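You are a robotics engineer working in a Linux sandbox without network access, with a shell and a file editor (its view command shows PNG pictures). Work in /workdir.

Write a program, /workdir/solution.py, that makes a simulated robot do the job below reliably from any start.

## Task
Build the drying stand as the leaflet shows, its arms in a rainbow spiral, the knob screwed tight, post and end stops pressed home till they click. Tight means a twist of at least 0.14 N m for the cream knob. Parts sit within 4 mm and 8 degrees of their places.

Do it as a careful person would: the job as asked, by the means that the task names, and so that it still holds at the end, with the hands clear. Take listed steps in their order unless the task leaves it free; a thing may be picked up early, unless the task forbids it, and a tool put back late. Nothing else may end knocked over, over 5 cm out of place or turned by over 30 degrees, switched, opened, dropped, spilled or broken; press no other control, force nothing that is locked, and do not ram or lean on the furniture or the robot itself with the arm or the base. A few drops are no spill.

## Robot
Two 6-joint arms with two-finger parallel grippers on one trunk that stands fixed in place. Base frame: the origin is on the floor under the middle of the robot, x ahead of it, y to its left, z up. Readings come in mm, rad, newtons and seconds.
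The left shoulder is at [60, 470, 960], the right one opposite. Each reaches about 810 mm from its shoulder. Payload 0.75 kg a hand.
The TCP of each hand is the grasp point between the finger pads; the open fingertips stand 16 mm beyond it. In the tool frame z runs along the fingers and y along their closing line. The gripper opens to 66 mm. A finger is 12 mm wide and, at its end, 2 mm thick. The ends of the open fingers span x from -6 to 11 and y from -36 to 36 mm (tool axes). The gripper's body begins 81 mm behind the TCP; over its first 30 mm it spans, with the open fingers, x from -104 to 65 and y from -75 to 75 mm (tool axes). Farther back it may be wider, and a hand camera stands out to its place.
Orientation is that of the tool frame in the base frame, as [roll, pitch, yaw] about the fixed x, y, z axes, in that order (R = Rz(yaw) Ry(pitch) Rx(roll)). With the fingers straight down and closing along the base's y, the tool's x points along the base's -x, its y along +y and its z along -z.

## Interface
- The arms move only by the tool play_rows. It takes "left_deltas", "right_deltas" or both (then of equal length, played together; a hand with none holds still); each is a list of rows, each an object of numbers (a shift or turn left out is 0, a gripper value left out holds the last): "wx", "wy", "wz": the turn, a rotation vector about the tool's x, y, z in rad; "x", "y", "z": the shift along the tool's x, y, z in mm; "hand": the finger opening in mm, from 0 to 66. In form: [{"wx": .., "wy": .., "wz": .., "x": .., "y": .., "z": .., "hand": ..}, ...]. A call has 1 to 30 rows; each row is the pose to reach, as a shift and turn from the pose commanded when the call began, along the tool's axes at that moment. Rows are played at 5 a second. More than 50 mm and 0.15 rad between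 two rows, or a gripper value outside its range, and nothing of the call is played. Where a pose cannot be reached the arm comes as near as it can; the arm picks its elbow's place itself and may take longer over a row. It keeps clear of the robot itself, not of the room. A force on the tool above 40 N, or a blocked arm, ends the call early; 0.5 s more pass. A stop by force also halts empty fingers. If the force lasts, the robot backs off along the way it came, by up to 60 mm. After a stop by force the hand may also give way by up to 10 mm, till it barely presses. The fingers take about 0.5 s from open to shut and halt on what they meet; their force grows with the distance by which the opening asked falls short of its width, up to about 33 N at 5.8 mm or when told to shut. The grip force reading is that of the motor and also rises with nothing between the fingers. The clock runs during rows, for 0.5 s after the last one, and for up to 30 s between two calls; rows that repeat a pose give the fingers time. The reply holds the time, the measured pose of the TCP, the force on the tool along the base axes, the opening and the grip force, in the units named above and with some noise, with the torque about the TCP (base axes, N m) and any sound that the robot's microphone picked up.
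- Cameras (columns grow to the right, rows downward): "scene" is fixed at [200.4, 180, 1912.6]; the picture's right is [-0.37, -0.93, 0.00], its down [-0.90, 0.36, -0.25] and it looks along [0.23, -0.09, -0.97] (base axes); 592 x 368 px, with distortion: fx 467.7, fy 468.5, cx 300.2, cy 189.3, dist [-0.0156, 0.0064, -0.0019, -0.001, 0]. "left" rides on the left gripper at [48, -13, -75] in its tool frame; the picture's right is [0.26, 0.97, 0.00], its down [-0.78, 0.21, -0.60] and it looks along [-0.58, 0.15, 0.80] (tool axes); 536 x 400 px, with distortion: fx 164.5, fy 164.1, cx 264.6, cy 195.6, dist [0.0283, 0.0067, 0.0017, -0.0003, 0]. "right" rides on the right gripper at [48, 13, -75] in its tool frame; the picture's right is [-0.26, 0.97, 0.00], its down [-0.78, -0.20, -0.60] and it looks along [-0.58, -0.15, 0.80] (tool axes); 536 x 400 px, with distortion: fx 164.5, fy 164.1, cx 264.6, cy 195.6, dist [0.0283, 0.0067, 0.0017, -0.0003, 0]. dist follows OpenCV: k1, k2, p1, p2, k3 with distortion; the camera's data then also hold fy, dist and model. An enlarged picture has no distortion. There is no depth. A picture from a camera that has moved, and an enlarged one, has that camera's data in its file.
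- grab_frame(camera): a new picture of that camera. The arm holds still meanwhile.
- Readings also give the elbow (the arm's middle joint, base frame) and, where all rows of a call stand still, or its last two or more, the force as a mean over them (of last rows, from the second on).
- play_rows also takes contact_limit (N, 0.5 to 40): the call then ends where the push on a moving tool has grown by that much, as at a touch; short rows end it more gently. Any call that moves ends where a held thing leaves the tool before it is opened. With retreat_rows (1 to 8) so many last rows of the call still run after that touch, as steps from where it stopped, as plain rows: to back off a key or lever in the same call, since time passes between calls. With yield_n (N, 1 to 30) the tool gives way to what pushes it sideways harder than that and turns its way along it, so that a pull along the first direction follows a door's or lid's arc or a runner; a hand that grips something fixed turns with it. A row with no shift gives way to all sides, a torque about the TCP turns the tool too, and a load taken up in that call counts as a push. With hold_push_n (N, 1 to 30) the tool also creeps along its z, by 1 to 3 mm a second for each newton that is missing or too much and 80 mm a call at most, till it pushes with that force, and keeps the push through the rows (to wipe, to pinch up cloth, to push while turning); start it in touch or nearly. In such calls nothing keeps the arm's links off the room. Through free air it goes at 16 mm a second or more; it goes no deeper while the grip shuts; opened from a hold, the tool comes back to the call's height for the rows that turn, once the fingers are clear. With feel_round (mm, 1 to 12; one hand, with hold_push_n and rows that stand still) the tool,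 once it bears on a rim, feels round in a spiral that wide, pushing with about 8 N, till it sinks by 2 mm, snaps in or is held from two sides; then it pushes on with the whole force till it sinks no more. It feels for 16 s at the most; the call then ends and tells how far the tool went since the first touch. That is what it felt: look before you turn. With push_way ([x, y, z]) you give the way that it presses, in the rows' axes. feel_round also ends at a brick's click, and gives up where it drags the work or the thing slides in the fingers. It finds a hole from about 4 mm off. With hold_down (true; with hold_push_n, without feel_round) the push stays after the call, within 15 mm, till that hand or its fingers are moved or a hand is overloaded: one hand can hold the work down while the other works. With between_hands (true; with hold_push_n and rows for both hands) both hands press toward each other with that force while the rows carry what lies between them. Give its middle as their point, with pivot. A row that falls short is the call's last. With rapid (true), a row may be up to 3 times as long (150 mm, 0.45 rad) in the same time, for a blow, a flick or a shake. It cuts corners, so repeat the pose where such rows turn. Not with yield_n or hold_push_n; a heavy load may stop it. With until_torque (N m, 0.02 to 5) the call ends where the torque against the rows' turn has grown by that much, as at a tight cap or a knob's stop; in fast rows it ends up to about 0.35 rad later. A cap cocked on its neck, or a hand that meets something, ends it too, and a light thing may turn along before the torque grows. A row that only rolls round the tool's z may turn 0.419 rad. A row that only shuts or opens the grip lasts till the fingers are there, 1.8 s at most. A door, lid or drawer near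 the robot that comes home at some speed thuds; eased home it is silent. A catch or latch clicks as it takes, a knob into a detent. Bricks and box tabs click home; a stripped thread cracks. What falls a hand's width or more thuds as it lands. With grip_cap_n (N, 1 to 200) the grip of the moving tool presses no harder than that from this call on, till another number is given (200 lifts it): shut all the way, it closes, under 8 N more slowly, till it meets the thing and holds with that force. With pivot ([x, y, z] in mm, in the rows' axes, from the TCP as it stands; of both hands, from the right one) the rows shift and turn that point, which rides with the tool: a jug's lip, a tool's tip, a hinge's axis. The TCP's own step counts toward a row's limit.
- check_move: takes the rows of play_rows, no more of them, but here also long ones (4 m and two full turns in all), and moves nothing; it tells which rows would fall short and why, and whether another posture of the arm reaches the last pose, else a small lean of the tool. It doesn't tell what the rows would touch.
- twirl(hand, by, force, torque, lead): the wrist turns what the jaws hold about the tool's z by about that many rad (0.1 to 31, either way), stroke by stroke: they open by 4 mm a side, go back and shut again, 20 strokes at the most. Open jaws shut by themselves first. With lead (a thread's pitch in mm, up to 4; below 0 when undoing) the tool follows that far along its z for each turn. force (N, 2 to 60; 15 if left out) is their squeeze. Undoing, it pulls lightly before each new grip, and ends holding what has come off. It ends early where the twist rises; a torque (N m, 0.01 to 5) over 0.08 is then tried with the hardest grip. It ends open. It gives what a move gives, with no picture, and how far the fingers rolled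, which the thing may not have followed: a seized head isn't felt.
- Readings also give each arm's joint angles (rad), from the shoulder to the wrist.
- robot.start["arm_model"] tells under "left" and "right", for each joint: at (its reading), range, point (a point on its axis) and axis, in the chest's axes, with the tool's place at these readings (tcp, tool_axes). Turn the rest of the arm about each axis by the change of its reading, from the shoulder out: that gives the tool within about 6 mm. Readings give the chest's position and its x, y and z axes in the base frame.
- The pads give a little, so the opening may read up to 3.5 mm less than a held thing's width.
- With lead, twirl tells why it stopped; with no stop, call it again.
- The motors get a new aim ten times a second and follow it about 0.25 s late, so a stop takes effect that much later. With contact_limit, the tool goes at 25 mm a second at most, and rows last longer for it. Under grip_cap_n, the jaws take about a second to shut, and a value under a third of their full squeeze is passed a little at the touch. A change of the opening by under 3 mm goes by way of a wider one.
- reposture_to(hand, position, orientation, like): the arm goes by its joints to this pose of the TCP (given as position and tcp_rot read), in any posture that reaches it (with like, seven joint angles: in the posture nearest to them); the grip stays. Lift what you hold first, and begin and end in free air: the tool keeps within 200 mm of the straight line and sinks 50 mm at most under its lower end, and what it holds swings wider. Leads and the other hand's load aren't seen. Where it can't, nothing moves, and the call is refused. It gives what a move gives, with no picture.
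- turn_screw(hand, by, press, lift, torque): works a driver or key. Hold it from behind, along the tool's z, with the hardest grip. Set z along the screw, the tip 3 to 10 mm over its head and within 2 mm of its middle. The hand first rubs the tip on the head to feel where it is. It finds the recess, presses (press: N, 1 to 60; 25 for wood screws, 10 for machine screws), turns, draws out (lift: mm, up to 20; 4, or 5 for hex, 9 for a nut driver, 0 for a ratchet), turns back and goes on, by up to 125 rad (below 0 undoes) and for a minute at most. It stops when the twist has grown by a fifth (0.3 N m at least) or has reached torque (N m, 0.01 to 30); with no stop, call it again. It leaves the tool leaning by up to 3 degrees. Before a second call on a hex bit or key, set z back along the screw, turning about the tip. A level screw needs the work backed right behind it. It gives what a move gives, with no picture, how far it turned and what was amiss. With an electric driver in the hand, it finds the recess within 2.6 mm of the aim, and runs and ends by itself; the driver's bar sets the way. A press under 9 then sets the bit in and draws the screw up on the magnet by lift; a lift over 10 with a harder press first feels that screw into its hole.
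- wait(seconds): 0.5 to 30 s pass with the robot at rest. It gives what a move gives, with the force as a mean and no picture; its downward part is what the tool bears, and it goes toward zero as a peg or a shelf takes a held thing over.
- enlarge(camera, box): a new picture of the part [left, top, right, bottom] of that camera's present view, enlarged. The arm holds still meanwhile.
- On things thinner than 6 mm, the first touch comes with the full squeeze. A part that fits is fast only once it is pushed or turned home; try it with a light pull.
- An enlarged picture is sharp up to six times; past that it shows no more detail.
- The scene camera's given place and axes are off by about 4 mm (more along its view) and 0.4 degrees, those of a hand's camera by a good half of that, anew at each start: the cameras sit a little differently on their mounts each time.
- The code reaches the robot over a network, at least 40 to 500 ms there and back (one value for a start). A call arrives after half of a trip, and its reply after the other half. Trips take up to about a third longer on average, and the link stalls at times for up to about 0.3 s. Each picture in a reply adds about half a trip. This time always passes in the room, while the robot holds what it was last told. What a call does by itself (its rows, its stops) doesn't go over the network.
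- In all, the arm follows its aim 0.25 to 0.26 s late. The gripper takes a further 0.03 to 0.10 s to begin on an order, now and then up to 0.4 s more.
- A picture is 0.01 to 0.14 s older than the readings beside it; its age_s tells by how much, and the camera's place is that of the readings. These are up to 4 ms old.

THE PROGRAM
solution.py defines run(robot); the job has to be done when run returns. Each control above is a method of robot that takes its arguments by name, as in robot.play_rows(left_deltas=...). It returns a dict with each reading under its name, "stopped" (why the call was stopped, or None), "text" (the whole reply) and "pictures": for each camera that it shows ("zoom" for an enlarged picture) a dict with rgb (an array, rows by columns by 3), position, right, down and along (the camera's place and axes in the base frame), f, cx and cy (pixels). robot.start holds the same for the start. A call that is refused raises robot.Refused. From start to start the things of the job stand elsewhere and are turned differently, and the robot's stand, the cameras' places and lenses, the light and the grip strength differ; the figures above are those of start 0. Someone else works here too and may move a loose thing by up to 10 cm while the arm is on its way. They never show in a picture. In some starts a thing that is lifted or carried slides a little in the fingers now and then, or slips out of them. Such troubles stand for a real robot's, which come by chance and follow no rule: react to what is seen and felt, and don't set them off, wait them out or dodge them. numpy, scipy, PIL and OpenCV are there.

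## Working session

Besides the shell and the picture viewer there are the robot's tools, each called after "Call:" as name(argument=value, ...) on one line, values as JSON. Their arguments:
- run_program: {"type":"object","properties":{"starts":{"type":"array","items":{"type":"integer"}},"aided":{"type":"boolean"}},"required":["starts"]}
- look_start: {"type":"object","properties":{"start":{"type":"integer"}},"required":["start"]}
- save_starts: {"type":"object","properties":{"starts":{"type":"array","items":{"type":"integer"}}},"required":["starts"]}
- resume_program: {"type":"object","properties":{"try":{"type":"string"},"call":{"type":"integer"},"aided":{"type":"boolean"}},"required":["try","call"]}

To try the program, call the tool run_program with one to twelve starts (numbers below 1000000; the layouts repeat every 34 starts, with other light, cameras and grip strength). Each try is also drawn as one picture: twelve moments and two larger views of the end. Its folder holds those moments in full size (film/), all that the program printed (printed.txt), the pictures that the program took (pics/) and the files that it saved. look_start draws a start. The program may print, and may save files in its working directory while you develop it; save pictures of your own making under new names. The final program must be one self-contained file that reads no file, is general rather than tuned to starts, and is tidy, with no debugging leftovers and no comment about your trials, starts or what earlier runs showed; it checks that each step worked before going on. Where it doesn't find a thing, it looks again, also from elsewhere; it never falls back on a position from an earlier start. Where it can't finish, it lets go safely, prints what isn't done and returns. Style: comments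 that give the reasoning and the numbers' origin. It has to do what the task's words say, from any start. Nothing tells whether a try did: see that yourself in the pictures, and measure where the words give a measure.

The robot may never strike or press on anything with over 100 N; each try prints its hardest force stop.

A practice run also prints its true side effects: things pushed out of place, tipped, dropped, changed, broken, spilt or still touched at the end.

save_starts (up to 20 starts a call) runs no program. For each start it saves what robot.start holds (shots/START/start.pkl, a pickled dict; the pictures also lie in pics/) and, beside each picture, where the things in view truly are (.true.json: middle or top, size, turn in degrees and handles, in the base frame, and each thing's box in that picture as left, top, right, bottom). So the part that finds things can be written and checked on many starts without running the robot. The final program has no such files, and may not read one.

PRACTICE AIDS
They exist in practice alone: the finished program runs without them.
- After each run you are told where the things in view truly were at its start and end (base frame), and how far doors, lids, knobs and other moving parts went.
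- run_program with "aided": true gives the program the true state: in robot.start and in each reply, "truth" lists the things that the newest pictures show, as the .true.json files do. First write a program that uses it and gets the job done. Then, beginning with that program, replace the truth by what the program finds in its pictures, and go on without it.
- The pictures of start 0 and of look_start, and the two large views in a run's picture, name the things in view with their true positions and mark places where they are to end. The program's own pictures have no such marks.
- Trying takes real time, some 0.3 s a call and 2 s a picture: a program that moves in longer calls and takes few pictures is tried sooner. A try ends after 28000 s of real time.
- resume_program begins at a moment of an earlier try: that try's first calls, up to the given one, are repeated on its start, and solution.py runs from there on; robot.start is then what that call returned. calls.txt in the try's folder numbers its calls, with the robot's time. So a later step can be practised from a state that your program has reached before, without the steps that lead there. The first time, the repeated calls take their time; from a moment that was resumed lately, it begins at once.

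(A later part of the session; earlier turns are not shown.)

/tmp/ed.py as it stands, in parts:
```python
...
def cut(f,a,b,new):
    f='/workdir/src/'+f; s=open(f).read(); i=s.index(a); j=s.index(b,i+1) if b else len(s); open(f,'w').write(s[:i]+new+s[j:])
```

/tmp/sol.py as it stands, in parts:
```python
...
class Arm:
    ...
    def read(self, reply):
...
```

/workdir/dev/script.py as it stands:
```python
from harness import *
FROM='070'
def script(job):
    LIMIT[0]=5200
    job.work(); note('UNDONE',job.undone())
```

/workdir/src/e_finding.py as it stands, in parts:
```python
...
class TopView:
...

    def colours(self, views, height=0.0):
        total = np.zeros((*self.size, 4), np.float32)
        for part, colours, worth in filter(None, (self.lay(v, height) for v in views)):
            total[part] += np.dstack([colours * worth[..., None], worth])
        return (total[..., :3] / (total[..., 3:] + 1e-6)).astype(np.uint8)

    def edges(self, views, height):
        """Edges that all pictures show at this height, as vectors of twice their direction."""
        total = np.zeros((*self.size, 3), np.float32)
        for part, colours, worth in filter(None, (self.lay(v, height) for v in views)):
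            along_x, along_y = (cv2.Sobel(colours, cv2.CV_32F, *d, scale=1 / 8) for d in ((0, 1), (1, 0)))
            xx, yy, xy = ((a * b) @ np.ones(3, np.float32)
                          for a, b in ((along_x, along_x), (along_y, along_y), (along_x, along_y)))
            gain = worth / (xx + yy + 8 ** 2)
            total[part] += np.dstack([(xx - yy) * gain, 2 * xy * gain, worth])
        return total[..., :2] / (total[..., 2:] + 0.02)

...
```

```bash
cd /workdir/dev; export PYTHONPATH=$PYTHONPATH:/workdir/src:/workdir/dev:/tmp; (python3 t21.py 0 2 2>&1 | tail -3) & (python3 t21.py 5 8 2>&1 | tail -3); wait
cat > /tmp/names.py <<'EOF'
import ast,builtins,sys,symtable,importlib.util
src=open(sys.argv[1]).read()
spec=importlib.util.spec_from_file_location('sol',sys.argv[1]); m=importlib.util.module_from_spec(spec); spec.loader.exec_module(m)
used=set()
def walk(t):
    for s in t.get_symbols():
        if s.is_global() and s.is_referenced():
            used.add(s.get_name())
            if not hasattr(m,s.get_name()) and not hasattr(builtins,s.get_name()): print('undefined',t.get_name(),s.get_name())
        if t.get_type()=='function' and s.is_local() and not s.is_referenced() and not s.get_name().startswith(('_','.')) and not any(s.get_name() in [x.get_name() for x in c.get_symbols()] for c in t.get_children()): print('unused local',t.get_name(),s.get_name())
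    for c in t.get_children(): walk(c)
walk(symtable.symtable(src,'sol','exec'))
print('unused globals',[n for n in vars(m) if not n.startswith('__') and n not in used])
tree=ast.parse(src); attrs={n.attr for n in ast.walk(tree) if isinstance(n,ast.Attribute) and isinstance(n.ctx,ast.Load)}
print('unused methods',[f.name for c in ast.walk(tree) if isinstance(c,ast.ClassDef) for f in c.body if isinstance(f,ast.FunctionDef) and f.name not in attrs and not f.name.startswith('__')])
print('unread attrs',{n.attr for n in ast.walk(tree) if isinstance(n,ast.Attribute) and isinstance(n.ctx,ast.Store)}-attrs)
print('longest',max(map(len,src.splitlines())))
EOF
python3 /tmp/names.py /tmp/sol.py
```

```text
0 19 [red r2.0] [yel r2.4] <l 487,-7> <r 477,-127> <r 476,-367> <r 466,-512> [kno r0.5] pos:1.2t55 [dis l0.8] dis:0.6t30 [sle l0.8] sle:1.9t55 red:0.1t-15 [ora l1.9] ora:0.9t-25 yel:0.3t-10 [gre l2.2] gre:1.7t-20 blu:0.4t-15 [pur l2.1] pur:0.7t-10 col:1.2t25 kno:0.0t0 red:0.1t10 ora:0.2t20 yel:0.1t10 gre:1.0t30 blu:0.1t15 pur:0.5t25
2 26 [col r0.2] [red r2.0] [yel r2.2] <r 391,-68> <r 385,-308> <r 458,-501> pos:1.5t55 [dis l0.2] dis:0.6t30 [sle l1.0] sle:2.3t55 red:0.4t-15 [ora l4.9] ora:0.9t-25 yel:1.0t-20 [gre l0.6] gre:0.4t5 blu:0.3t-15 [pur l0.7] pur:0.3t5 col:0.0t-5 kno:0.0t0 red:0.4t20 ora:0.1t10 yel:0.1t15 gre:0.1t5 blu:0.1t10 pur:0.1t5
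5 26 [red r1.4] [yel r1.9] <r 428,-125> <r 428,-365> <r 418,-585> pos:1.9t60 [dis l0.4] dis:0.7t30 [sle l1.1] sle:2.6t55 red:2.7t-15 [ora l1.2] ora:0.6t10 yel:0.1t-5 [gre l1.2] gre:0.5t5 blu:0.5t-15 [pur l1.3] pur:0.6t-10 col:0.1t5 kno:0.6t0 red:0.1t15 ora:0.2t0 yel:0.1t5 gre:0.1t15 blu:0.3t20 pur:0.1t5
8 24 [red r1.6] [yel r1.7] <l 381,-75> <r 380,-315> <r 470,-485> pos:1.6t60 [dis l0.3] dis:0.6t30 [sle l0.8] sle:2.1t55 red:0.8t-15 [ora l0.9] ora:0.9t10 yel:0.4t-10 [gre l0.6] gre:0.1t0 blu:0.2t-10 [pur l1.2] pur:0.7t0 [col l3.1] col:0.1t5 kno:0.0t0 red:0.4t20 ora:0.1t10 yel:0.1t15 gre:0.1t5 blu:0.5t10 pur:0.1t5
undefined top a
undefined top z
undefined top colour
undefined top t
undefined top x
undefined top half
undefined top y
undefined top way
undefined top k
undefined top stop
undefined top arm
undefined top bearing
undefined top roll
undefined top pitch
unused local jacobian place
unused local lag self
unused local finger_points opening
unused local open_area corners
unused local lambda y
unused local inside_mat x
unused local inside_mat y
unused local inside_mat back
unused local others around
unused local others parts
unused local box_points step
unused local hand_points heights
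unused local askew angle
unused local askew rise
unused local strain self
unused local plan rise
unused local ease rise
unused local route places
unused local look_at share
unused local survey count
unused local on_mat ys
unused local leg points
unused local aim share
unused local take_again rise
unused globals ['linear_sum_assignment', 'run']
unused methods ['colours']
unread attrs set()
longest 134
```

```bash
cd /workdir; grep -n "linear_sum_assignment" src/*.py; grep -n "\.colours(" -r dev/*.py src/*.py | head -3; cat > /tmp/e.py <<'EOF'
from ed import *
cut('e_finding.py','    def colours(self, views','    def edges(self','')
EOF
PYTHONPATH=/tmp python3 /tmp/e.py; head -20 src/a_geometry.py; cat solution.py; ls -d runs/06[4-9]* | tr '\n' ' '; df -h /workdir | tail -1; free -m
```

```text
src/a_geometry.py:8:from scipy.optimize import linear_sum_assignment
dev/t15.py:8:    top=TopView(WHOLE_TABLE); ims.append(top.colours(views,10)[::-1,::-1,::-1][40:440,60:])
dev/t20.py:14:            top=TopView([c[:2]-[30,125],c[:2]+[30,125]]); im=top.colours(best_views(views,c,10),h)[...,::-1].copy()
dev/t20.py:19:    top=TopView([m-[260,800],m+[420,620]]); im=top.colours(views,-6)[::-1,::-1,::-1].copy()
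import contextlib
import functools
import itertools
import re

import cv2
import numpy as np
from scipy.optimize import linear_sum_assignment
from scipy.spatial import ConvexHull
from scipy.spatial.distance import cdist
from scipy.spatial.transform import Rotation

DEG = np.pi / 180
UP = np.array([0.0, 0.0, 1.0])

from devlog import note  # dev


class Trouble(Exception):
    """A step did not work out; the caller looks again and tries anew."""
import sys
sys.path[:0]=['/workdir/src','/workdir/dev']
from harness import run
runs/064_start10 runs/065_start10 runs/066_start6 runs/067_start11 runs/067_start14 runs/067_start18 runs/067_start19 runs/067_start2 runs/067_start5 runs/067_start6 runs/067_start7 runs/067_start8 runs/068_start12 runs/068_start13 runs/068_start15 runs/068_start16 runs/068_start17 runs/068_start18 runs/068_start19 runs/068_start8 runs/068_start9 runs/069_start0 /dev/vda        252G   11G   72G  13% /
               total        used        free      shared  buff/cache   available
Mem:            3984         415        3295          13         552        3569
Swap:              0           0           0
```

```bash
cd /workdir; sed -i '/linear_sum_assignment/d' src/a_geometry.py; sed -i "s/FROM='070'/FROM='071'/" dev/script.py; grep -n "FROM" dev/harness.py | head; cp -r src /tmp/src_c13; cd dev; PYTHONPATH=/workdir/src:/workdir/dev python3 -c "import harness; print('ok')"
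```

```text
49:            f=max((f for f in glob.glob(f'/workdir/dev/ck/{script.FROM}_{n}_*.npy') if np.load(f)[0]<key[0]+.6),key=lambda f:np.load(f)[0])
Traceback (most recent call last):
  File "<string>", line 1, in <module>
    import harness; print('ok')
    ^^^^^^^^^^^^^^
  File "/workdir/dev/harness.py", line 5, in <module>
    from j_stand import *
  File "/workdir/src/j_stand.py", line 1, in <module>
    from i_job import *
  File "/workdir/src/i_job.py", line 1, in <module>
    from h_hand import *
  File "/workdir/src/h_hand.py", line 1, in <module>
    from g_planning import *
  File "/workdir/src/g_planning.py", line 1, in <module>
    from f_world import *
  File "/workdir/src/f_world.py", line 1, in <module>
    from e_finding import *
  File "/workdir/src/e_finding.py", line 1, in <module>
    from d_views import *
  File "/workdir/src/d_views.py", line 1, in <module>
    from c_shapes import *
  File "/workdir/src/c_shapes.py", line 1, in <module>
    from b_arm import *
  File "/workdir/src/b_arm.py", line 1, in <module>
    from a_geometry import *
  File "/workdir/src/a_geometry.py", line 6, in <module>
    import cv2
ModuleNotFoundError: No module named 'cv2'
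```

```bash
cd /workdir/dev; PYTHONPATH=$PYTHONPATH:/workdir/src:/workdir/dev python3 -c "import harness; print('ok')"
```

```text
ok
```

Call:
run_program(starts=[32,33,55,56,58,60,35,37,38,41,44,48])

```text
start 32: the program ran to its end; ended at 1850 s after 1067 calls; force stops 0; side effects: none; picture: runs/071_start32/film.png
truly, at the start (base frame, mm): cream stand foot middle [536.0, 116.0, 756.0], turned 102.0 degrees; white drip dish middle [629.0, 423.0, 745.0], turned 67.0 degrees; white sleeve middle [538.0, -18.0, 766.0], turned -7.0 degrees; red stand arm middle [395.0, -180.0, 747.0], turned -90.0 degrees; orange stand arm middle [330.0, 360.0, 747.0], turned 90.0 degrees; yellow stand arm middle [460.0, -180.0, 747.0], turned -90.0 degrees; green stand arm middle [374.0, 250.0, 747.0], turned 176.0 degrees; blue stand arm middle [330.0, -180.0, 747.0], turned -90.0 degrees; purple stand arm middle [395.0, 360.0, 747.0], turned 90.0 degrees; steel collar middle [464.0, -282.0, 740.0], turned 117.0 degrees; steel post middle [330.0, 83.0, 755.0], turned 177.0 degrees; white end stop middle [519.0, -79.0, 746.0], turned -2.0 degrees; white end stop middle [522.0, -167.0, 746.0], turned -71.0 degrees; white end stop middle [535.0, -210.0, 746.0], turned -90.0 degrees; white end stop middle [595.0, -110.0, 746.0], turned -90.0 degrees; white end stop middle [595.0, -160.0, 746.0], turned -90.0 degrees
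truly, at the end (base frame, mm): cream stand foot middle [457.0, -510.0, 750.0], turned 131.0 degrees; white drip dish middle [458.0, -510.0, 779.0], turned -120.0 degrees; white sleeve middle [458.0, -510.0, 803.0], turned -30.0 degrees; red stand arm middle [511.0, -500.0, 844.0], turned 11.0 degrees; orange stand arm middle [472.0, -457.0, 862.0], turned 75.0 degrees; yellow stand arm middle [419.0, -471.0, 879.0], turned 134.0 degrees; green stand arm middle [403.0, -522.0, 897.0], turned -168.0 degrees; blue stand arm middle [439.0, -562.0, 914.0], turned -109.0 degrees; purple stand arm middle [493.0, -553.0, 932.0], turned -50.0 degrees; steel collar middle [457.0, -511.0, 946.0], turned 74.0 degrees; white end stop middle [487.0, -400.0, 874.0], turned -9.0 degrees; white end stop middle [345.0, -535.0, 908.0], turned -130.0 degrees; white end stop middle [532.0, -599.0, 942.0], turned -127.0 degrees; white end stop middle [377.0, -428.0, 891.0], turned -147.0 degrees; white end stop middle [570.0, -489.0, 856.0], turned -165.0 degrees; cream knob middle [457.0, -510.0, 962.0], turned -178.0 degrees
The drying stand is built.

start 33: the program ran to its end; ended at 1586 s after 1013 calls; force stops 0; side effects: none; picture: runs/071_start33/film.png
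truly, at the start (base frame, mm): cream stand foot middle [459.0, 67.0, 756.0], turned -152.0 degrees; white drip dish middle [555.0, 350.0, 745.0], turned -178.0 degrees; white sleeve middle [600.0, -30.0, 766.0], turned 9.0 degrees; red stand arm middle [395.0, -280.0, 747.0], turned -90.0 degrees; orange stand arm middle [295.0, 284.0, 747.0], turned 116.0 degrees; yellow stand arm middle [460.0, -280.0, 747.0], turned -90.0 degrees; green stand arm middle [460.0, 260.0, 747.0], turned 90.0 degrees; blue stand arm middle [330.0, -280.0, 747.0], turned -90.0 degrees; purple stand arm middle [395.0, 260.0, 747.0], turned 90.0 degrees; steel collar middle [405.0, -407.0, 740.0], turned -29.0 degrees; steel post middle [330.0, -17.0, 755.0], turned 177.0 degrees; white end stop middle [535.0, -210.0, 746.0], turned -90.0 degrees; white end stop middle [535.0, -260.0, 746.0], turned -90.0 degrees; white end stop middle [535.0, -310.0, 746.0], turned -90.0 degrees; white end stop middle [595.0, -210.0, 746.0], turned -90.0 degrees; white end stop middle [595.0, -260.0, 746.0], turned -90.0 degrees
truly, at the end (base frame, mm): cream stand foot middle [456.0, -625.0, 750.0], turned -129.0 degrees; white drip dish middle [457.0, -626.0, 779.0], turned -148.0 degrees; red stand arm middle [491.0, -582.0, 844.0], turned 51.0 degrees; orange stand arm middle [436.0, -574.0, 862.0], turned 112.0 degrees; yellow stand arm middle [402.0, -618.0, 879.0], turned 172.0 degrees; green stand arm middle [422.0, -668.0, 897.0], turned -128.0 degrees; blue stand arm middle [477.0, -677.0, 915.0], turned -69.0 degrees; purple stand arm middle [511.0, -634.0, 933.0], turned -9.0 degrees; steel collar middle [456.0, -624.0, 945.0], turned -33.0 degrees; white end stop middle [570.0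, -644.0, 945.0], turned -139.0 degrees; white end stop middle [342.0, -609.0, 891.0], turned -151.0 degrees; white end stop middle [385.0, -716.0, 909.0], turned -129.0 degrees; white end stop middle [413.0, -518.0, 874.0], turned -126.0 degrees; white end stop middle [528.0, -535.0, 856.0], turned -114.0 degrees; cream knob middle [456.0, -625.0, 961.0], turned 116.0 degrees; yellow sock middle [505.0, 544.0, 755.0], its own corners (two of the hem, then the upper outer ends) [[527.0, 572.0, 737.0], [498.0, 496.0, 738.0], [511.0, 497.0, 746.0], [449.0, 519.0, 752.0]], the middle of its top edge [502.0, 570.0, 762.0], 31% lying open
The drying stand is built.

start 55: the program ran to its end; ended at 2606 s after 1152 calls; force stops 0; side effects: none; picture: runs/071_start55/film.png
truly, at the start (base frame, mm): cream stand foot middle [445.0, -60.0, 756.0], turned -90.0 degrees; white drip dish middle [531.0, 313.0, 745.0], turned 57.0 degrees; white sleeve middle [633.0, 99.0, 742.0], turned -96.0 degrees; red stand arm middle [358.0, -330.0, 747.0], turned 87.0 degrees; orange stand arm middle [396.0, 54.0, 747.0], turned -13.0 degrees; yellow stand arm middle [410.0, -330.0, 747.0], turned -90.0 degrees; green stand arm middle [437.0, 165.0, 747.0], turned -39.0 degrees; blue stand arm middle [263.0, -299.0, 747.0], turned 104.0 degrees; purple stand arm middle [345.0, 210.0, 747.0], turned 90.0 degrees; steel collar middle [585.0, -151.0, 740.0], turned -84.0 degrees; steel post middle [280.0, -67.0, 755.0], turned 176.0 degrees; white end stop middle [442.0, -216.0, 746.0], turned 105.0 degrees; white end stop middle [465.0, -307.0, 746.0], turned -52.0 degrees; white end stop middle [455.0, -381.0, 746.0], turned -30.0 degrees; white end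 stop middle [545.0, -260.0, 746.0], turned -90.0 degrees; white end stop middle [545.0, -310.0, 746.0], turned -90.0 degrees
truly, at the end (base frame, mm): cream stand foot middle [407.0, -675.0, 750.0], turned -106.0 degrees; white drip dish middle [408.0, -675.0, 779.0], turned -131.0 degrees; white sleeve middle [408.0, -675.0, 803.0], turned 81.0 degrees; red stand arm middle [444.0, -716.0, 843.0], turned -49.0 degrees; orange stand arm middle [461.0, -664.0, 860.0], turned 11.0 degrees; yellow stand arm middle [425.0, -623.0, 879.0], turned 71.0 degrees; green stand arm middle [443.0, -102.0, 749.0], turned -102.0 degrees; blue stand arm middle [607.0, -613.0, 741.0], turned -60.0 degrees; purple stand arm middle [345.0, 210.0, 747.0], turned 90.0 degrees; steel collar middle [585.0, -151.0, 740.0], turned -84.0 degrees; white end stop middle [339.0, -6.0, 746.0], turned 144.0 degrees; white end stop middle [465.0, -307.0, 746.0], turned -52.0 degrees; white end stop middle [455.0, -381.0, 746.0], turned -30.0 degrees; white end stop middle [545.0, -260.0, 746.0], turned -90.0 degrees; white end stop middle [545.0, -310.0, 746.0], turned -90.0 degrees; white end stop middle [538.0, -392.0, 746.0], turned -20.0 degrees
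Giving up: the green is not where it was.
Not done: the green is not in its place; the blue is not in its place; the purple is not in its place; the collar is not in its place; the knob is not in its place; the red arm's stop is not in its place; the orange arm's stop is not in its place; the yellow arm's stop is not in its place; the green arm's stop is not in its place; the blue arm's stop is not in its place; the purple arm's stop is not in its place.

start 56: the program ran to its end; ended at 1484 s after 1054 calls; force stops 0; side effects: none; picture: runs/071_start56/film.png
truly, at the start (base frame, mm): cream stand foot middle [535.0, 149.0, 756.0], turned 67.0 degrees; white drip dish middle [589.0, 494.0, 745.0], turned -180.0 degrees; white sleeve middle [419.0, 462.0, 766.0], turned -27.0 degrees; red stand arm middle [395.0, -180.0, 747.0], turned -90.0 degrees; orange stand arm middle [335.0, 310.0, 747.0], turned 94.0 degrees; yellow stand arm middle [460.0, -180.0, 747.0], turned -90.0 degrees; green stand arm middle [460.0, 360.0, 747.0], turned 90.0 degrees; blue stand arm middle [287.0, -158.0, 747.0], turned 99.0 degrees; purple stand arm middle [395.0, 360.0, 747.0], turned 90.0 degrees; steel collar middle [380.0, -307.0, 740.0], turned -4.0 degrees; steel post middle [330.0, 83.0, 755.0], turned 177.0 degrees; white end stop middle [556.0, -101.0, 746.0], turned 82.0 degrees; white end stop middle [535.0, -160.0, 746.0], turned -90.0 degrees; white end stop middle [535.0, -210.0, 746.0], turned -90.0 degrees; white end stop middle [595.0, -110.0, 746.0], turned -90.0 degrees; white end stop middle [595.0, -160.0, 746.0], turned -90.0 degrees
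truly, at the end (base frame, mm): cream stand foot middle [457.0, -508.0, 750.0], turned 65.0 degrees; white drip dish middle [458.0, -508.0, 779.0], turned 102.0 degrees; white sleeve middle [456.0, -508.0, 803.0], turned 154.0 degrees; red stand arm middle [488.0, -553.0, 844.0], turned -55.0 degrees; orange stand arm middle [512.0, -504.0, 862.0], turned 5.0 degrees; yellow stand arm middle [480.0, -458.0, 879.0], turned 65.0 degrees; green stand arm middle [425.0, -463.0, 897.0], turned 125.0 degrees; blue stand arm middle [402.0, -513.0, 914.0], turned -176.0 degrees; purple stand arm middle [432.0, -558.0, 933.0], turned -116.0 degrees; steel collar middle [456.0, -509.0, 946.0], turned -32.0 degrees; white end stop middle [405.0, -611.0, 943.0], turned 21.0 degrees; white end stop middle [571.0, -499.0, 874.0], turned -125.0 degrees; white end stop middle [506.0, -404.0, 892.0], turned -104.0 degrees; white end stop middle [342.0, -517.0, 924.0], turned -110.0 degrees; white end stop middle [390.0, -414.0, 908.0], turned -100.0 degrees; white end stop middle [523.0, -603.0, 856.0], turned -155.0 degrees
The drying stand is built.

start 58: the program ran to its end; ended at 1632 s after 1051 calls; force stops 0; side effects: none; picture: runs/071_start58/film.png
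truly, at the start (base frame, mm): cream stand foot middle [514.0, 67.0, 756.0], turned 85.0 degrees; white drip dish middle [565.0, 325.0, 745.0], turned -90.0 degrees; white sleeve middle [714.0, 223.0, 760.0], turned -160.0 degrees; red stand arm middle [395.0, -280.0, 747.0], turned -90.0 degrees; orange stand arm middle [330.0, 260.0, 747.0], turned 90.0 degrees; yellow stand arm middle [460.0, -280.0, 747.0], turned -90.0 degrees; green stand arm middle [460.0, 260.0, 747.0], turned 90.0 degrees; blue stand arm middle [330.0, -280.0, 747.0], turned -90.0 degrees; purple stand arm middle [411.0, 240.0, 747.0], turned 93.0 degrees; steel collar middle [465.0, -399.0, 740.0], turned -22.0 degrees; steel post middle [330.0, -17.0, 755.0], turned 177.0 degrees; white end stop middle [491.0, -154.0, 746.0], turned -148.0 degrees; white end stop middle [535.0, -260.0, 746.0], turned -90.0 degrees; white end stop middle [535.0, -310.0, 746.0], turned -90.0 degrees; white end stop middle [595.0, -210.0, 746.0], turned -90.0 degrees; white end stop middle [595.0, -260.0, 746.0], turned -90.0 degrees
truly, at the end (base frame, mm): cream stand foot middle [438.0, -626.0, 750.0], turned 140.0 degrees; white drip dish middle [438.0, -627.0, 779.0], turned -27.0 degrees; white sleeve middle [438.0, -625.0, 803.0], turned 116.0 degrees; red stand arm middle [447.0, -572.0, 844.0], turned 81.0 degrees; orange stand arm middle [395.0, -592.0, 862.0], turned 141.0 degrees; yellow stand arm middle [387.0, -646.0, 879.0], turned -159.0 degrees; green stand arm middle [429.0, -681.0, 897.0], turned -100.0 degrees; purple stand arm middle [491.0, -609.0, 932.0], turned 19.0 degrees; white end stop middle [456.0, -513.0, 856.0], turned 150.0 degrees; white end stop middle [331.0,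 -668.0, 891.0], turned -134.0 degrees; white end stop middle [548.0, -590.0, 943.0], turned -131.0 degrees; white end stop middle [349.0, -555.0, 874.0], turned -141.0 degrees; yellow sock middle [505.0, 544.0, 755.0], its own corners (two of the hem, then the upper outer ends) [[527.0, 572.0, 737.0], [498.0, 496.0, 738.0], [511.0, 497.0, 746.0], [449.0, 519.0, 752.0]], the middle of its top edge [502.0, 570.0, 762.0], 31% lying open; yellow sock middle [511.0, 621.0, 753.0], its own corners (two of the hem, then the upper outer ends) [[581.0, 625.0, 740.0], [487.0, 651.0, 756.0], [493.0, 614.0, 736.0], [488.0, 574.0, 738.0]], the middle of its top edge [544.0, 612.0, 767.0], 32% lying open; blue sock tray middle [510.0, 575.0, 750.0], turned 90.0 degrees
The drying stand is built.

start 60: the program ran to its end; ended at 944 s after 631 calls; force stops 0; side effects: none; picture: runs/071_start60/film.png
truly, at the start (base frame, mm): cream stand foot middle [544.0, 121.0, 756.0], turned 96.0 degrees; white drip dish middle [473.0, 518.0, 745.0], turned -53.0 degrees; white sleeve middle [510.0, 321.0, 766.0], turned -15.0 degrees; red stand arm middle [345.0, -130.0, 747.0], turned -90.0 degrees; orange stand arm middle [280.0, 410.0, 747.0], turned 90.0 degrees; yellow stand arm middle [410.0, -130.0, 747.0], turned -90.0 degrees; green stand arm middle [414.0, 128.0, 747.0], turned -83.0 degrees; blue stand arm middle [280.0, -130.0, 747.0], turned -90.0 degrees; purple stand arm middle [356.0, 331.0, 747.0], turned -97.0 degrees; steel collar middle [459.0, -302.0, 738.0], turned 122.0 degrees; steel post middle [280.0, 133.0, 755.0], turned 176.0 degrees; white end stop middle [475.0, -26.0, 746.0], turned -141.0 degrees; white end stop middle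 [485.0, -110.0, 746.0], turned -90.0 degrees; white end stop middle [452.0, -205.0, 746.0], turned -172.0 degrees; white end stop middle [545.0, -60.0, 746.0], turned -90.0 degrees; white end stop middle [545.0, -110.0, 746.0], turned -90.0 degrees
truly, at the end (base frame, mm): cream stand foot middle [447.0, -487.0, 750.0], turned 130.0 degrees; white drip dish middle [449.0, -487.0, 779.0], turned 79.0 degrees; white sleeve middle [474.0, -485.0, 803.0], turned 23.0 degrees; red stand arm middle [318.0, -611.0, 765.0], turned -104.0 degrees; orange stand arm middle [359.0, -575.0, 795.0], turned -31.0 degrees; yellow stand arm middle [357.0, -517.0, 789.0], turned 33.0 degrees; green stand arm middle [304.0, -487.0, 770.0], turned 86.0 degrees; blue stand arm middle [250.0, -505.0, 779.0], turned 149.0 degrees; purple stand arm middle [380.0, -179.0, 747.0], turned 89.0 degrees; steel collar middle [459.0, -302.0, 738.0], turned 122.0 degrees; steel post middle [285.0, -524.0, 817.0], turned 149.0 degrees; white end stop middle [475.0, -26.0, 746.0], turned -141.0 degrees; white end stop middle [485.0, -110.0, 746.0], turned -90.0 degrees; white end stop middle [452.0, -205.0, 746.0], turned -173.0 degrees; white end stop middle [545.0, -60.0, 746.0], turned -90.0 degrees; white end stop middle [545.0, -110.0, 746.0], turned -90.0 degrees
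Giving up: the stand is not to be seen.
Not done: the purple is not in its place; the collar is not in its place; the knob is not in its place; the red arm's stop is not in its place; the orange arm's stop is not in its place; the yellow arm's stop is not in its place; the green arm's stop is not in its place; the blue arm's stop is not in its place; the purple arm's stop is not in its place; the post is not fast.

start 35: the program ran to its end; ended at 1885 s after 1072 calls; force stops 0; side effects: none; picture: runs/071_start35/film.png
truly, at the start (base frame, mm): cream stand foot middle [578.0, 44.0, 756.0], turned 28.0 degrees; white drip dish middle [654.0, 415.0, 745.0], turned 119.0 degrees; white sleeve middle [442.0, 125.0, 766.0], turned -139.0 degrees; red stand arm middle [445.0, -230.0, 747.0], turned -90.0 degrees; orange stand arm middle [373.0, 282.0, 747.0], turned 108.0 degrees; yellow stand arm middle [510.0, -230.0, 747.0], turned -90.0 degrees; green stand arm middle [510.0, 310.0, 747.0], turned 90.0 degrees; blue stand arm middle [380.0, -230.0, 747.0], turned -90.0 degrees; purple stand arm middle [445.0, 310.0, 747.0], turned 90.0 degrees; steel collar middle [536.0, -417.0, 734.0], turned 162.0 degrees; steel post middle [380.0, 33.0, 755.0], turned 177.0 degrees; white end stop middle [585.0, -160.0, 746.0], turned -90.0 degrees; white end stop middle [585.0, -210.0, 746.0], turned -90.0 degrees; white end stop middle [585.0, -260.0, 746.0], turned -90.0 degrees; white end stop middle [645.0, -160.0, 746.0], turned -90.0 degrees; white end stop middle [645.0, -210.0, 746.0], turned -90.0 degrees
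truly, at the end (base frame, mm): cream stand foot middle [427.0, -583.0, 750.0], turned 68.0 degrees; white drip dish middle [428.0, -583.0, 779.0], turned 58.0 degrees; white sleeve middle [428.0, -583.0, 803.0], turned -100.0 degrees; red stand arm middle [482.0, -575.0, 844.0], turned 8.0 degrees; orange stand arm middle [447.0, -531.0, 862.0], turned 69.0 degrees; yellow stand arm middle [392.0, -540.0, 879.0], turned 130.0 degrees; green stand arm middle [372.0, -592.0, 897.0], turned -171.0 degrees; purple stand arm middle [460.0, -627.0, 933.0], turned -53.0 degrees; white end stop middle [541.0, -566.0, 856.0], turned -179.0 degrees; white end stop middle [468.0, -476.0, 874.0], turned -136.0 degrees; white end stop middle [353.0, -494.0, 892.0], turned -121.0 degrees; white end stop middle [313.0, -602.0, 909.0], turned -88.0 degrees; white end stop middle [496.0, -675.0, 944.0], turned -126.0 degrees; cream knob middle [427.0, -583.0, 961.0], turned -173.0 degrees; yellow sock middle [555.0, 594.0, 755.0], its own corners (two of the hem, then the upper outer ends) [[576.0, 623.0, 737.0], [547.0, 546.0, 738.0], [561.0, 547.0, 746.0], [499.0, 569.0, 752.0]], the middle of its top edge [552.0, 621.0, 762.0], 31% lying open; yellow sock middle [561.0, 672.0, 753.0], its own corners (two of the hem, then the upper outer ends) [[630.0, 675.0, 740.0], [537.0, 701.0, 756.0], [543.0, 665.0, 736.0], [538.0, 624.0, 738.0]], the middle of its top edge [594.0, 662.0, 767.0], 32% lying open
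The drying stand is built.

start 37: the program ran to its end; ended at 1973 s after 1078 calls; force stops 0; side effects: none; picture: runs/071_start37/film.png
truly, at the start (base frame, mm): cream stand foot middle [522.0, 18.0, 756.0], turned 149.0 degrees; white drip dish middle [605.0, 404.0, 745.0], turned -2.0 degrees; white sleeve middle [645.0, 20.0, 766.0], turned -3.0 degrees; red stand arm middle [445.0, -280.0, 747.0], turned -90.0 degrees; orange stand arm middle [377.0, 281.0, 747.0], turned 73.0 degrees; yellow stand arm middle [510.0, -280.0, 747.0], turned -90.0 degrees; green stand arm middle [510.0, 260.0, 747.0], turned 90.0 degrees; blue stand arm middle [338.0, -288.0, 747.0], turned -85.0 degrees; purple stand arm middle [445.0, 260.0, 747.0], turned 90.0 degrees; steel collar middle [442.0, -380.0, 740.0], turned 85.0 degrees; steel post middle [380.0, -17.0, 755.0], turned 177.0 degrees; white end stop middle [607.0, -200.0, 746.0], turned -118.0 degrees; white end stop middle [585.0, -260.0, 746.0], turned -90.0 degrees; white end stop middle [585.0, -310.0, 746.0], turned -90.0 degrees; white end stop middle [645.0, -210.0, 746.0], turned -90.0 degrees; white end stop middle [645.0, -260.0, 746.0], turned -90.0 degrees
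truly, at the end (base frame, mm): cream stand foot middle [450.0, -606.0, 750.0], turned -158.0 degrees; white drip dish middle [450.0, -607.0, 779.0], turned 119.0 degrees; red stand arm middle [493.0, -641.0, 844.0], turned -38.0 degrees; orange stand arm middle [501.0, -585.0, 862.0], turned 23.0 degrees; yellow stand arm middle [456.0, -552.0, 879.0], turned 83.0 degrees; green stand arm middle [406.0, -573.0, 897.0], turned 143.0 degrees; blue stand arm middle [399.0, -628.0, 914.0], turned -158.0 degrees; purple stand arm middle [441.0, -661.0, 932.0], turned -99.0 degrees; white end stop middle [464.0, -492.0, 891.0], turned -146.0 degrees; white end stop middle [540.0, -678.0, 856.0], turned -134.0 degrees; white end stop middle [556.0, -562.0, 874.0], turned -112.0 degrees; white end stop middle [343.0, -651.0, 923.0], turned -149.0 degrees; white end stop middle [432.0, -721.0, 941.0], turned -166.0 degrees; white end stop middle [358.0, -537.0, 908.0], turned -168.0 degrees; cream knob middle [450.0, -606.0, 962.0], turned -78.0 degrees; yellow sock middle [555.0, 544.0, 755.0], its own corners (two of the hem, then the upper outer ends) [[577.0, 572.0, 737.0], [548.0, 496.0, 738.0], [561.0, 497.0, 746.0], [499.0, 519.0, 752.0]], the middle of its top edge [552.0, 570.0, 762.0], 31% lying open
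The drying stand is built.

start 38: the program ran to its end; ended at 1451 s after 1017 calls; force stops 0; side effects: none; picture: runs/071_start38/film.png
truly, at the start (base frame, mm): cream stand foot middle [463.0, 156.0, 756.0], turned -169.0 degrees; white drip dish middle [531.0, 332.0, 745.0], turned -105.0 degrees; white sleeve middle [529.0, 511.0, 766.0], turned 16.0 degrees; red stand arm middle [338.0, -237.0, 747.0], turned -95.0 degrees; orange stand arm middle [268.0, 388.0, 747.0], turned 72.0 degrees; yellow stand arm middle [410.0, -180.0, 747.0], turned -90.0 degrees; green stand arm middle [410.0, 360.0, 747.0], turned 90.0 degrees; blue stand arm middle [280.0, -180.0, 747.0], turned -90.0 degrees; purple stand arm middle [345.0, 360.0, 747.0], turned 90.0 degrees; steel collar middle [468.0, -55.0, 740.0], turned 41.0 degrees; steel post middle [280.0, 83.0, 755.0], turned 177.0 degrees; white end stop middle [485.0, -110.0, 746.0], turned -90.0 degrees; white end stop middle [485.0, -160.0, 746.0], turned -90.0 degrees; white end stop middle [485.0, -210.0, 746.0], turned -90.0 degrees; white end stop middle [545.0, -110.0, 746.0], turned -90.0 degrees; white end stop middle [545.0, -160.0, 746.0], turned -90.0 degrees
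truly, at the end (base frame, mm): cream stand foot middle [467.0, -510.0, 750.0], turned -166.0 degrees; white drip dish middle [466.0, -510.0, 779.0], turned 119.0 degrees; white sleeve middle [468.0, -510.0, 803.0], turned -114.0 degrees; red stand arm middle [520.0, -497.0, 844.0], turned 14.0 degrees; orange stand arm middle [482.0, -457.0, 862.0], turned 74.0 degrees; yellow stand arm middle [428.0, -471.0, 879.0], turned 135.0 degrees; green stand arm middle [413.0, -524.0, 897.0], turned -165.0 degrees; blue stand arm middle [451.0, -563.0, 915.0], turned -107.0 degrees; purple stand arm middle [504.0, -551.0, 933.0], turned -48.0 degrees; steel collar middle [467.0, -509.0, 945.0], turned -19.0 degrees; steel post middle [467.0, -510.0, 853.0], turned -106.0 degrees; white end stop middle [578.0, -483.0, 856.0], turned -124.0 degrees; white end stop middle [385.0, -429.0, 892.0], turned -126.0 degrees; white end stop middle [434.0, -621.0, 926.0], turned -135.0 degrees; white end stop middle [498.0, -399.0, 874.0], turned -107.0 degrees; white end stop middle [355.0, -539.0, 909.0], turned -129.0 degrees
The drying stand is built.

start 41: the program ran to its end; ended at 1577 s after 1014 calls; force stops 0; side effects: none; picture: runs/071_start41/film.png
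truly, at the start (base frame, mm): cream stand foot middle [538.0, 177.0, 756.0], turned -93.0 degrees; white drip dish middle [576.0, 441.0, 745.0], turned 157.0 degrees; white sleeve middle [472.0, 311.0, 766.0], turned 159.0 degrees; red stand arm middle [345.0, -180.0, 747.0], turned -90.0 degrees; orange stand arm middle [356.0, 483.0, 747.0], turned 21.0 degrees; yellow stand arm middle [410.0, -180.0, 747.0], turned -90.0 degrees; green stand arm middle [387.0, 155.0, 747.0], turned 72.0 degrees; blue stand arm middle [239.0, -169.0, 747.0], turned -79.0 degrees; purple stand arm middle [323.0, 319.0, 747.0], turned 118.0 degrees; steel collar middle [538.0, -4.0, 740.0], turned 10.0 degrees; steel post middle [280.0, 83.0, 755.0], turned 177.0 degrees; white end stop middle [485.0, -110.0, 746.0], turned -90.0 degrees; white end stop middle [485.0, -160.0, 746.0], turned -90.0 degrees; white end stop middle [467.0, -211.0, 746.0], turned 163.0 degrees; white end stop middle [545.0, -110.0, 746.0], turned -90.0 degrees; white end stop middle [545.0, -160.0, 746.0], turned -90.0 degrees
truly, at the end (base frame, mm): cream stand foot middle [467.0, -537.0, 750.0], turned -106.0 degrees; white drip dish middle [467.0, -537.0, 779.0], turned 11.0 degrees; white sleeve middle [467.0, -538.0, 803.0], turned 146.0 degrees; red stand arm middle [521.0, -525.0, 844.0], turned 14.0 degrees; orange stand arm middle [482.0, -484.0, 861.0], turned 74.0 degrees; yellow stand arm middle [428.0, -498.0, 879.0], turned 135.0 degrees; green stand arm middle [413.0, -551.0, 897.0], turned -166.0 degrees; blue stand arm middle [452.0, -590.0, 915.0], turned -106.0 degrees; purple stand arm middle [505.0, -578.0, 933.0], turned -47.0 degrees; steel collar middle [468.0, -537.0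, 945.0], turned -100.0 degrees; white end stop middle [579.0, -510.0, 856.0], turned -137.0 degrees; white end stop middle [498.0, -427.0, 873.0], turned -123.0 degrees; white end stop middle [355.0, -565.0, 909.0], turned -140.0 degrees; white end stop middle [386.0, -456.0, 891.0], turned 16.0 degrees; cream knob middle [467.0, -537.0, 961.0], turned -152.0 degrees; yellow sock middle [455.0, 644.0, 755.0], its own corners (two of the hem, then the upper outer ends) [[477.0, 672.0, 737.0], [448.0, 596.0, 738.0], [461.0, 597.0, 746.0], [399.0, 619.0, 752.0]], the middle of its top edge [452.0, 670.0, 762.0], 31% lying open
The drying stand is built.

start 44: the program ran to its end; ended at 1571 s after 1013 calls; force stops 0; side effects: none; picture: runs/071_start44/film.png
truly, at the start (base frame, mm): cream stand foot middle [476.0, 69.0, 756.0], turned -59.0 degrees; white drip dish middle [480.0, 464.0, 745.0], turned -106.0 degrees; white sleeve middle [583.0, 427.0, 766.0], turned -124.0 degrees; red stand arm middle [345.0, -180.0, 747.0], turned -90.0 degrees; orange stand arm middle [280.0, 360.0, 747.0], turned 90.0 degrees; yellow stand arm middle [410.0, -180.0, 747.0], turned -90.0 degrees; green stand arm middle [430.0, 277.0, 747.0], turned 126.0 degrees; blue stand arm middle [280.0, -180.0, 747.0], turned -90.0 degrees; purple stand arm middle [337.0, 369.0, 747.0], turned -87.0 degrees; steel collar middle [375.0, -349.0, 738.0], turned -141.0 degrees; steel post middle [280.0, 83.0, 755.0], turned 176.0 degrees; white end stop middle [485.0, -110.0, 746.0], turned -90.0 degrees; white end stop middle [485.0, -160.0, 746.0], turned -90.0 degrees; white end stop middle [485.0, -210.0, 746.0], turned -90.0 degrees; white end stop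 middle [545.0, -110.0, 746.0], turned -90.0 degrees; white end stop middle [545.0, -160.0, 746.0], turned -90.0 degrees
truly, at the end (base frame, mm): cream stand foot middle [467.0, -536.0, 750.0], turned -45.0 degrees; white drip dish middle [467.0, -535.0, 779.0], turned 130.0 degrees; white sleeve middle [468.0, -536.0, 803.0], turned 136.0 degrees; red stand arm middle [520.0, -521.0, 844.0], turned 16.0 degrees; orange stand arm middle [480.0, -482.0, 862.0], turned 76.0 degrees; yellow stand arm middle [427.0, -498.0, 879.0], turned 137.0 degrees; green stand arm middle [414.0, -551.0, 897.0], turned -164.0 degrees; blue stand arm middle [453.0, -589.0, 914.0], turned -105.0 degrees; purple stand arm middle [506.0, -575.0, 932.0], turned -45.0 degrees; steel collar middle [467.0, -536.0, 946.0], turned -169.0 degrees; white end stop middle [577.0, -505.0, 856.0], turned -134.0 degrees; white end stop middle [356.0, -568.0, 908.0], turned -143.0 degrees; white end stop middle [494.0, -424.0, 874.0], turned -115.0 degrees; white end stop middle [383.0, -457.0, 891.0], turned -111.0 degrees; white end stop middle [548.0, -618.0, 941.0], turned -171.0 degrees; cream knob middle [467.0, -536.0, 962.0], turned -81.0 degrees
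The drying stand is built.

start 48: the program ran to its end; ended at 1575 s after 1046 calls; force stops 0; side effects: none; picture: runs/071_start48/film.png
truly, at the start (base frame, mm): cream stand foot middle [571.0, -98.0, 756.0], turned 49.0 degrees; white drip dish middle [557.0, 187.0, 745.0], turned 179.0 degrees; white sleeve middle [605.0, 68.0, 766.0], turned -176.0 degrees; red stand arm middle [395.0, -330.0, 747.0], turned -90.0 degrees; orange stand arm middle [379.0, 110.0, 747.0], turned 3.0 degrees; yellow stand arm middle [460.0, -330.0, 747.0], turned -90.0 degrees; green stand arm middle [460.0, 210.0, 747.0], turned 90.0 degrees; blue stand arm middle [274.0, -231.0, 746.0], turned -90.0 degrees; purple stand arm middle [343.0, 233.0, 747.0], turned 117.0 degrees; steel collar middle [440.0, -481.0, 740.0], turned -103.0 degrees; steel post middle [330.0, -67.0, 755.0], turned 176.0 degrees; white end stop middle [535.0, -260.0, 746.0], turned -90.0 degrees; white end stop middle [535.0, -310.0, 746.0], turned -90.0 degrees; white end stop middle [520.0, -380.0, 746.0], turned -149.0 degrees; white end stop middle [595.0, -260.0, 746.0], turned -90.0 degrees; white end stop middle [595.0, -310.0, 746.0], turned -90.0 degrees
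truly, at the end (base frame, mm): cream stand foot middle [397.0, -680.0, 750.0], turned 12.0 degrees; white drip dish middle [397.0, -680.0, 779.0], turned 159.0 degrees; white sleeve middle [397.0, -680.0, 803.0], turned -149.0 degrees; red stand arm middle [435.0, -720.0, 844.0], turned -47.0 degrees; orange stand arm middle [451.0, -666.0, 862.0], turned 14.0 degrees; yellow stand arm middle [411.0, -626.0, 879.0], turned 76.0 degrees; green stand arm middle [357.0, -642.0, 897.0], turned 137.0 degrees; blue stand arm middle [344.0, -695.0, 915.0], turned -164.0 degrees; purple stand arm middle [382.0, -733.0, 933.0], turned -107.0 degrees; steel collar middle [398.0, -680.0, 945.0], turned -126.0 degrees; white end stop middle [314.0, -601.0, 909.0], turned -152.0 degrees; white end stop middle [287.0, -711.0, 926.0], turned -149.0 degrees; white end stop middle [476.0, -764.0, 856.0], turned 153.0 degrees; white end stop middle [425.0, -568.0, 891.0], turned -123.0 degrees; white end stop middle [509.0, -652.0, 873.0], turned -116.0 degrees; white end stop middle [365.0, -791.0, 945.0], turned 42.0 degrees
The drying stand is built.
```

```bash
cd /workdir; for s in 32 33 55 56 58 60 35 37 38 41 44 48; do echo "== $s"; grep "TROUBLE\|END real\|heard: thud" runs/071_start$s/log.txt | cut -c1-110 | head -40; done
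```

```text
== 32
  71 TROUBLE the collar is not where it was
 542 TROUBLE the blue slipped from the fingers
1067 END real 2390 clock 1849.70
== 33
1013 END real 2258 clock 1585.50
== 55
 495 TROUBLE the green slipped from the fingers
 619 TROUBLE the green is nowhere to be seen
 741 TROUBLE the green is nowhere to be seen
 861 TROUBLE the green is nowhere to be seen
 977 TROUBLE the green is nowhere to be seen
 998 TROUBLE the green is out of reach
1127 TROUBLE the green is nowhere to be seen
1150 TROUBLE the green is not where it was
1152 END real 2815 clock 2605.40
== 56
 188 TROUBLE the post doesn't go in
 196 TROUBLE the seat of the post is not where it was
 333 TROUBLE the red is not where it was
 615 TROUBLE the fingers missed the collar
 874 TROUBLE the yellow arm's stop is not where it was
1054 END real 2144 clock 1483.70
== 58
 802 TROUBLE the red arm's stop sits on top of its peg
1051 END real 2238 clock 1631.70
== 60
 565 REPLY  heard: thud, thud
 578 TROUBLE the seat of the purple is not where it was
 584 TROUBLE the stand is not to be seen
 591 TROUBLE the stand is not to be seen
 605 TROUBLE the stand is not to be seen
 611 TROUBLE the stand is not to be seen
 617 TROUBLE the stand is not to be seen
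 623 TROUBLE the stand is not to be seen
 629 TROUBLE the stand is not to be seen
 631 END real 1292 clock 944.10
== 35
 159 TROUBLE the foot is not where it was
 790 TROUBLE the red arm's stop sits on top of its peg
1072 END real 2471 clock 1884.50
== 37
 145 TROUBLE the foot is not where it was
 292 TROUBLE a pose is out of reach
 297 TROUBLE a pose is out of reach
1078 END real 2510 clock 1973.10
== 38
 359 TROUBLE the orange is not where it was
1017 END real 2178 clock 1450.50
== 41
1014 END real 2243 clock 1577.00
== 44
1013 END real 2126 clock 1570.90
== 48
 279 TROUBLE a pose is out of reach
1046 END real 2262 clock 1574.60
```

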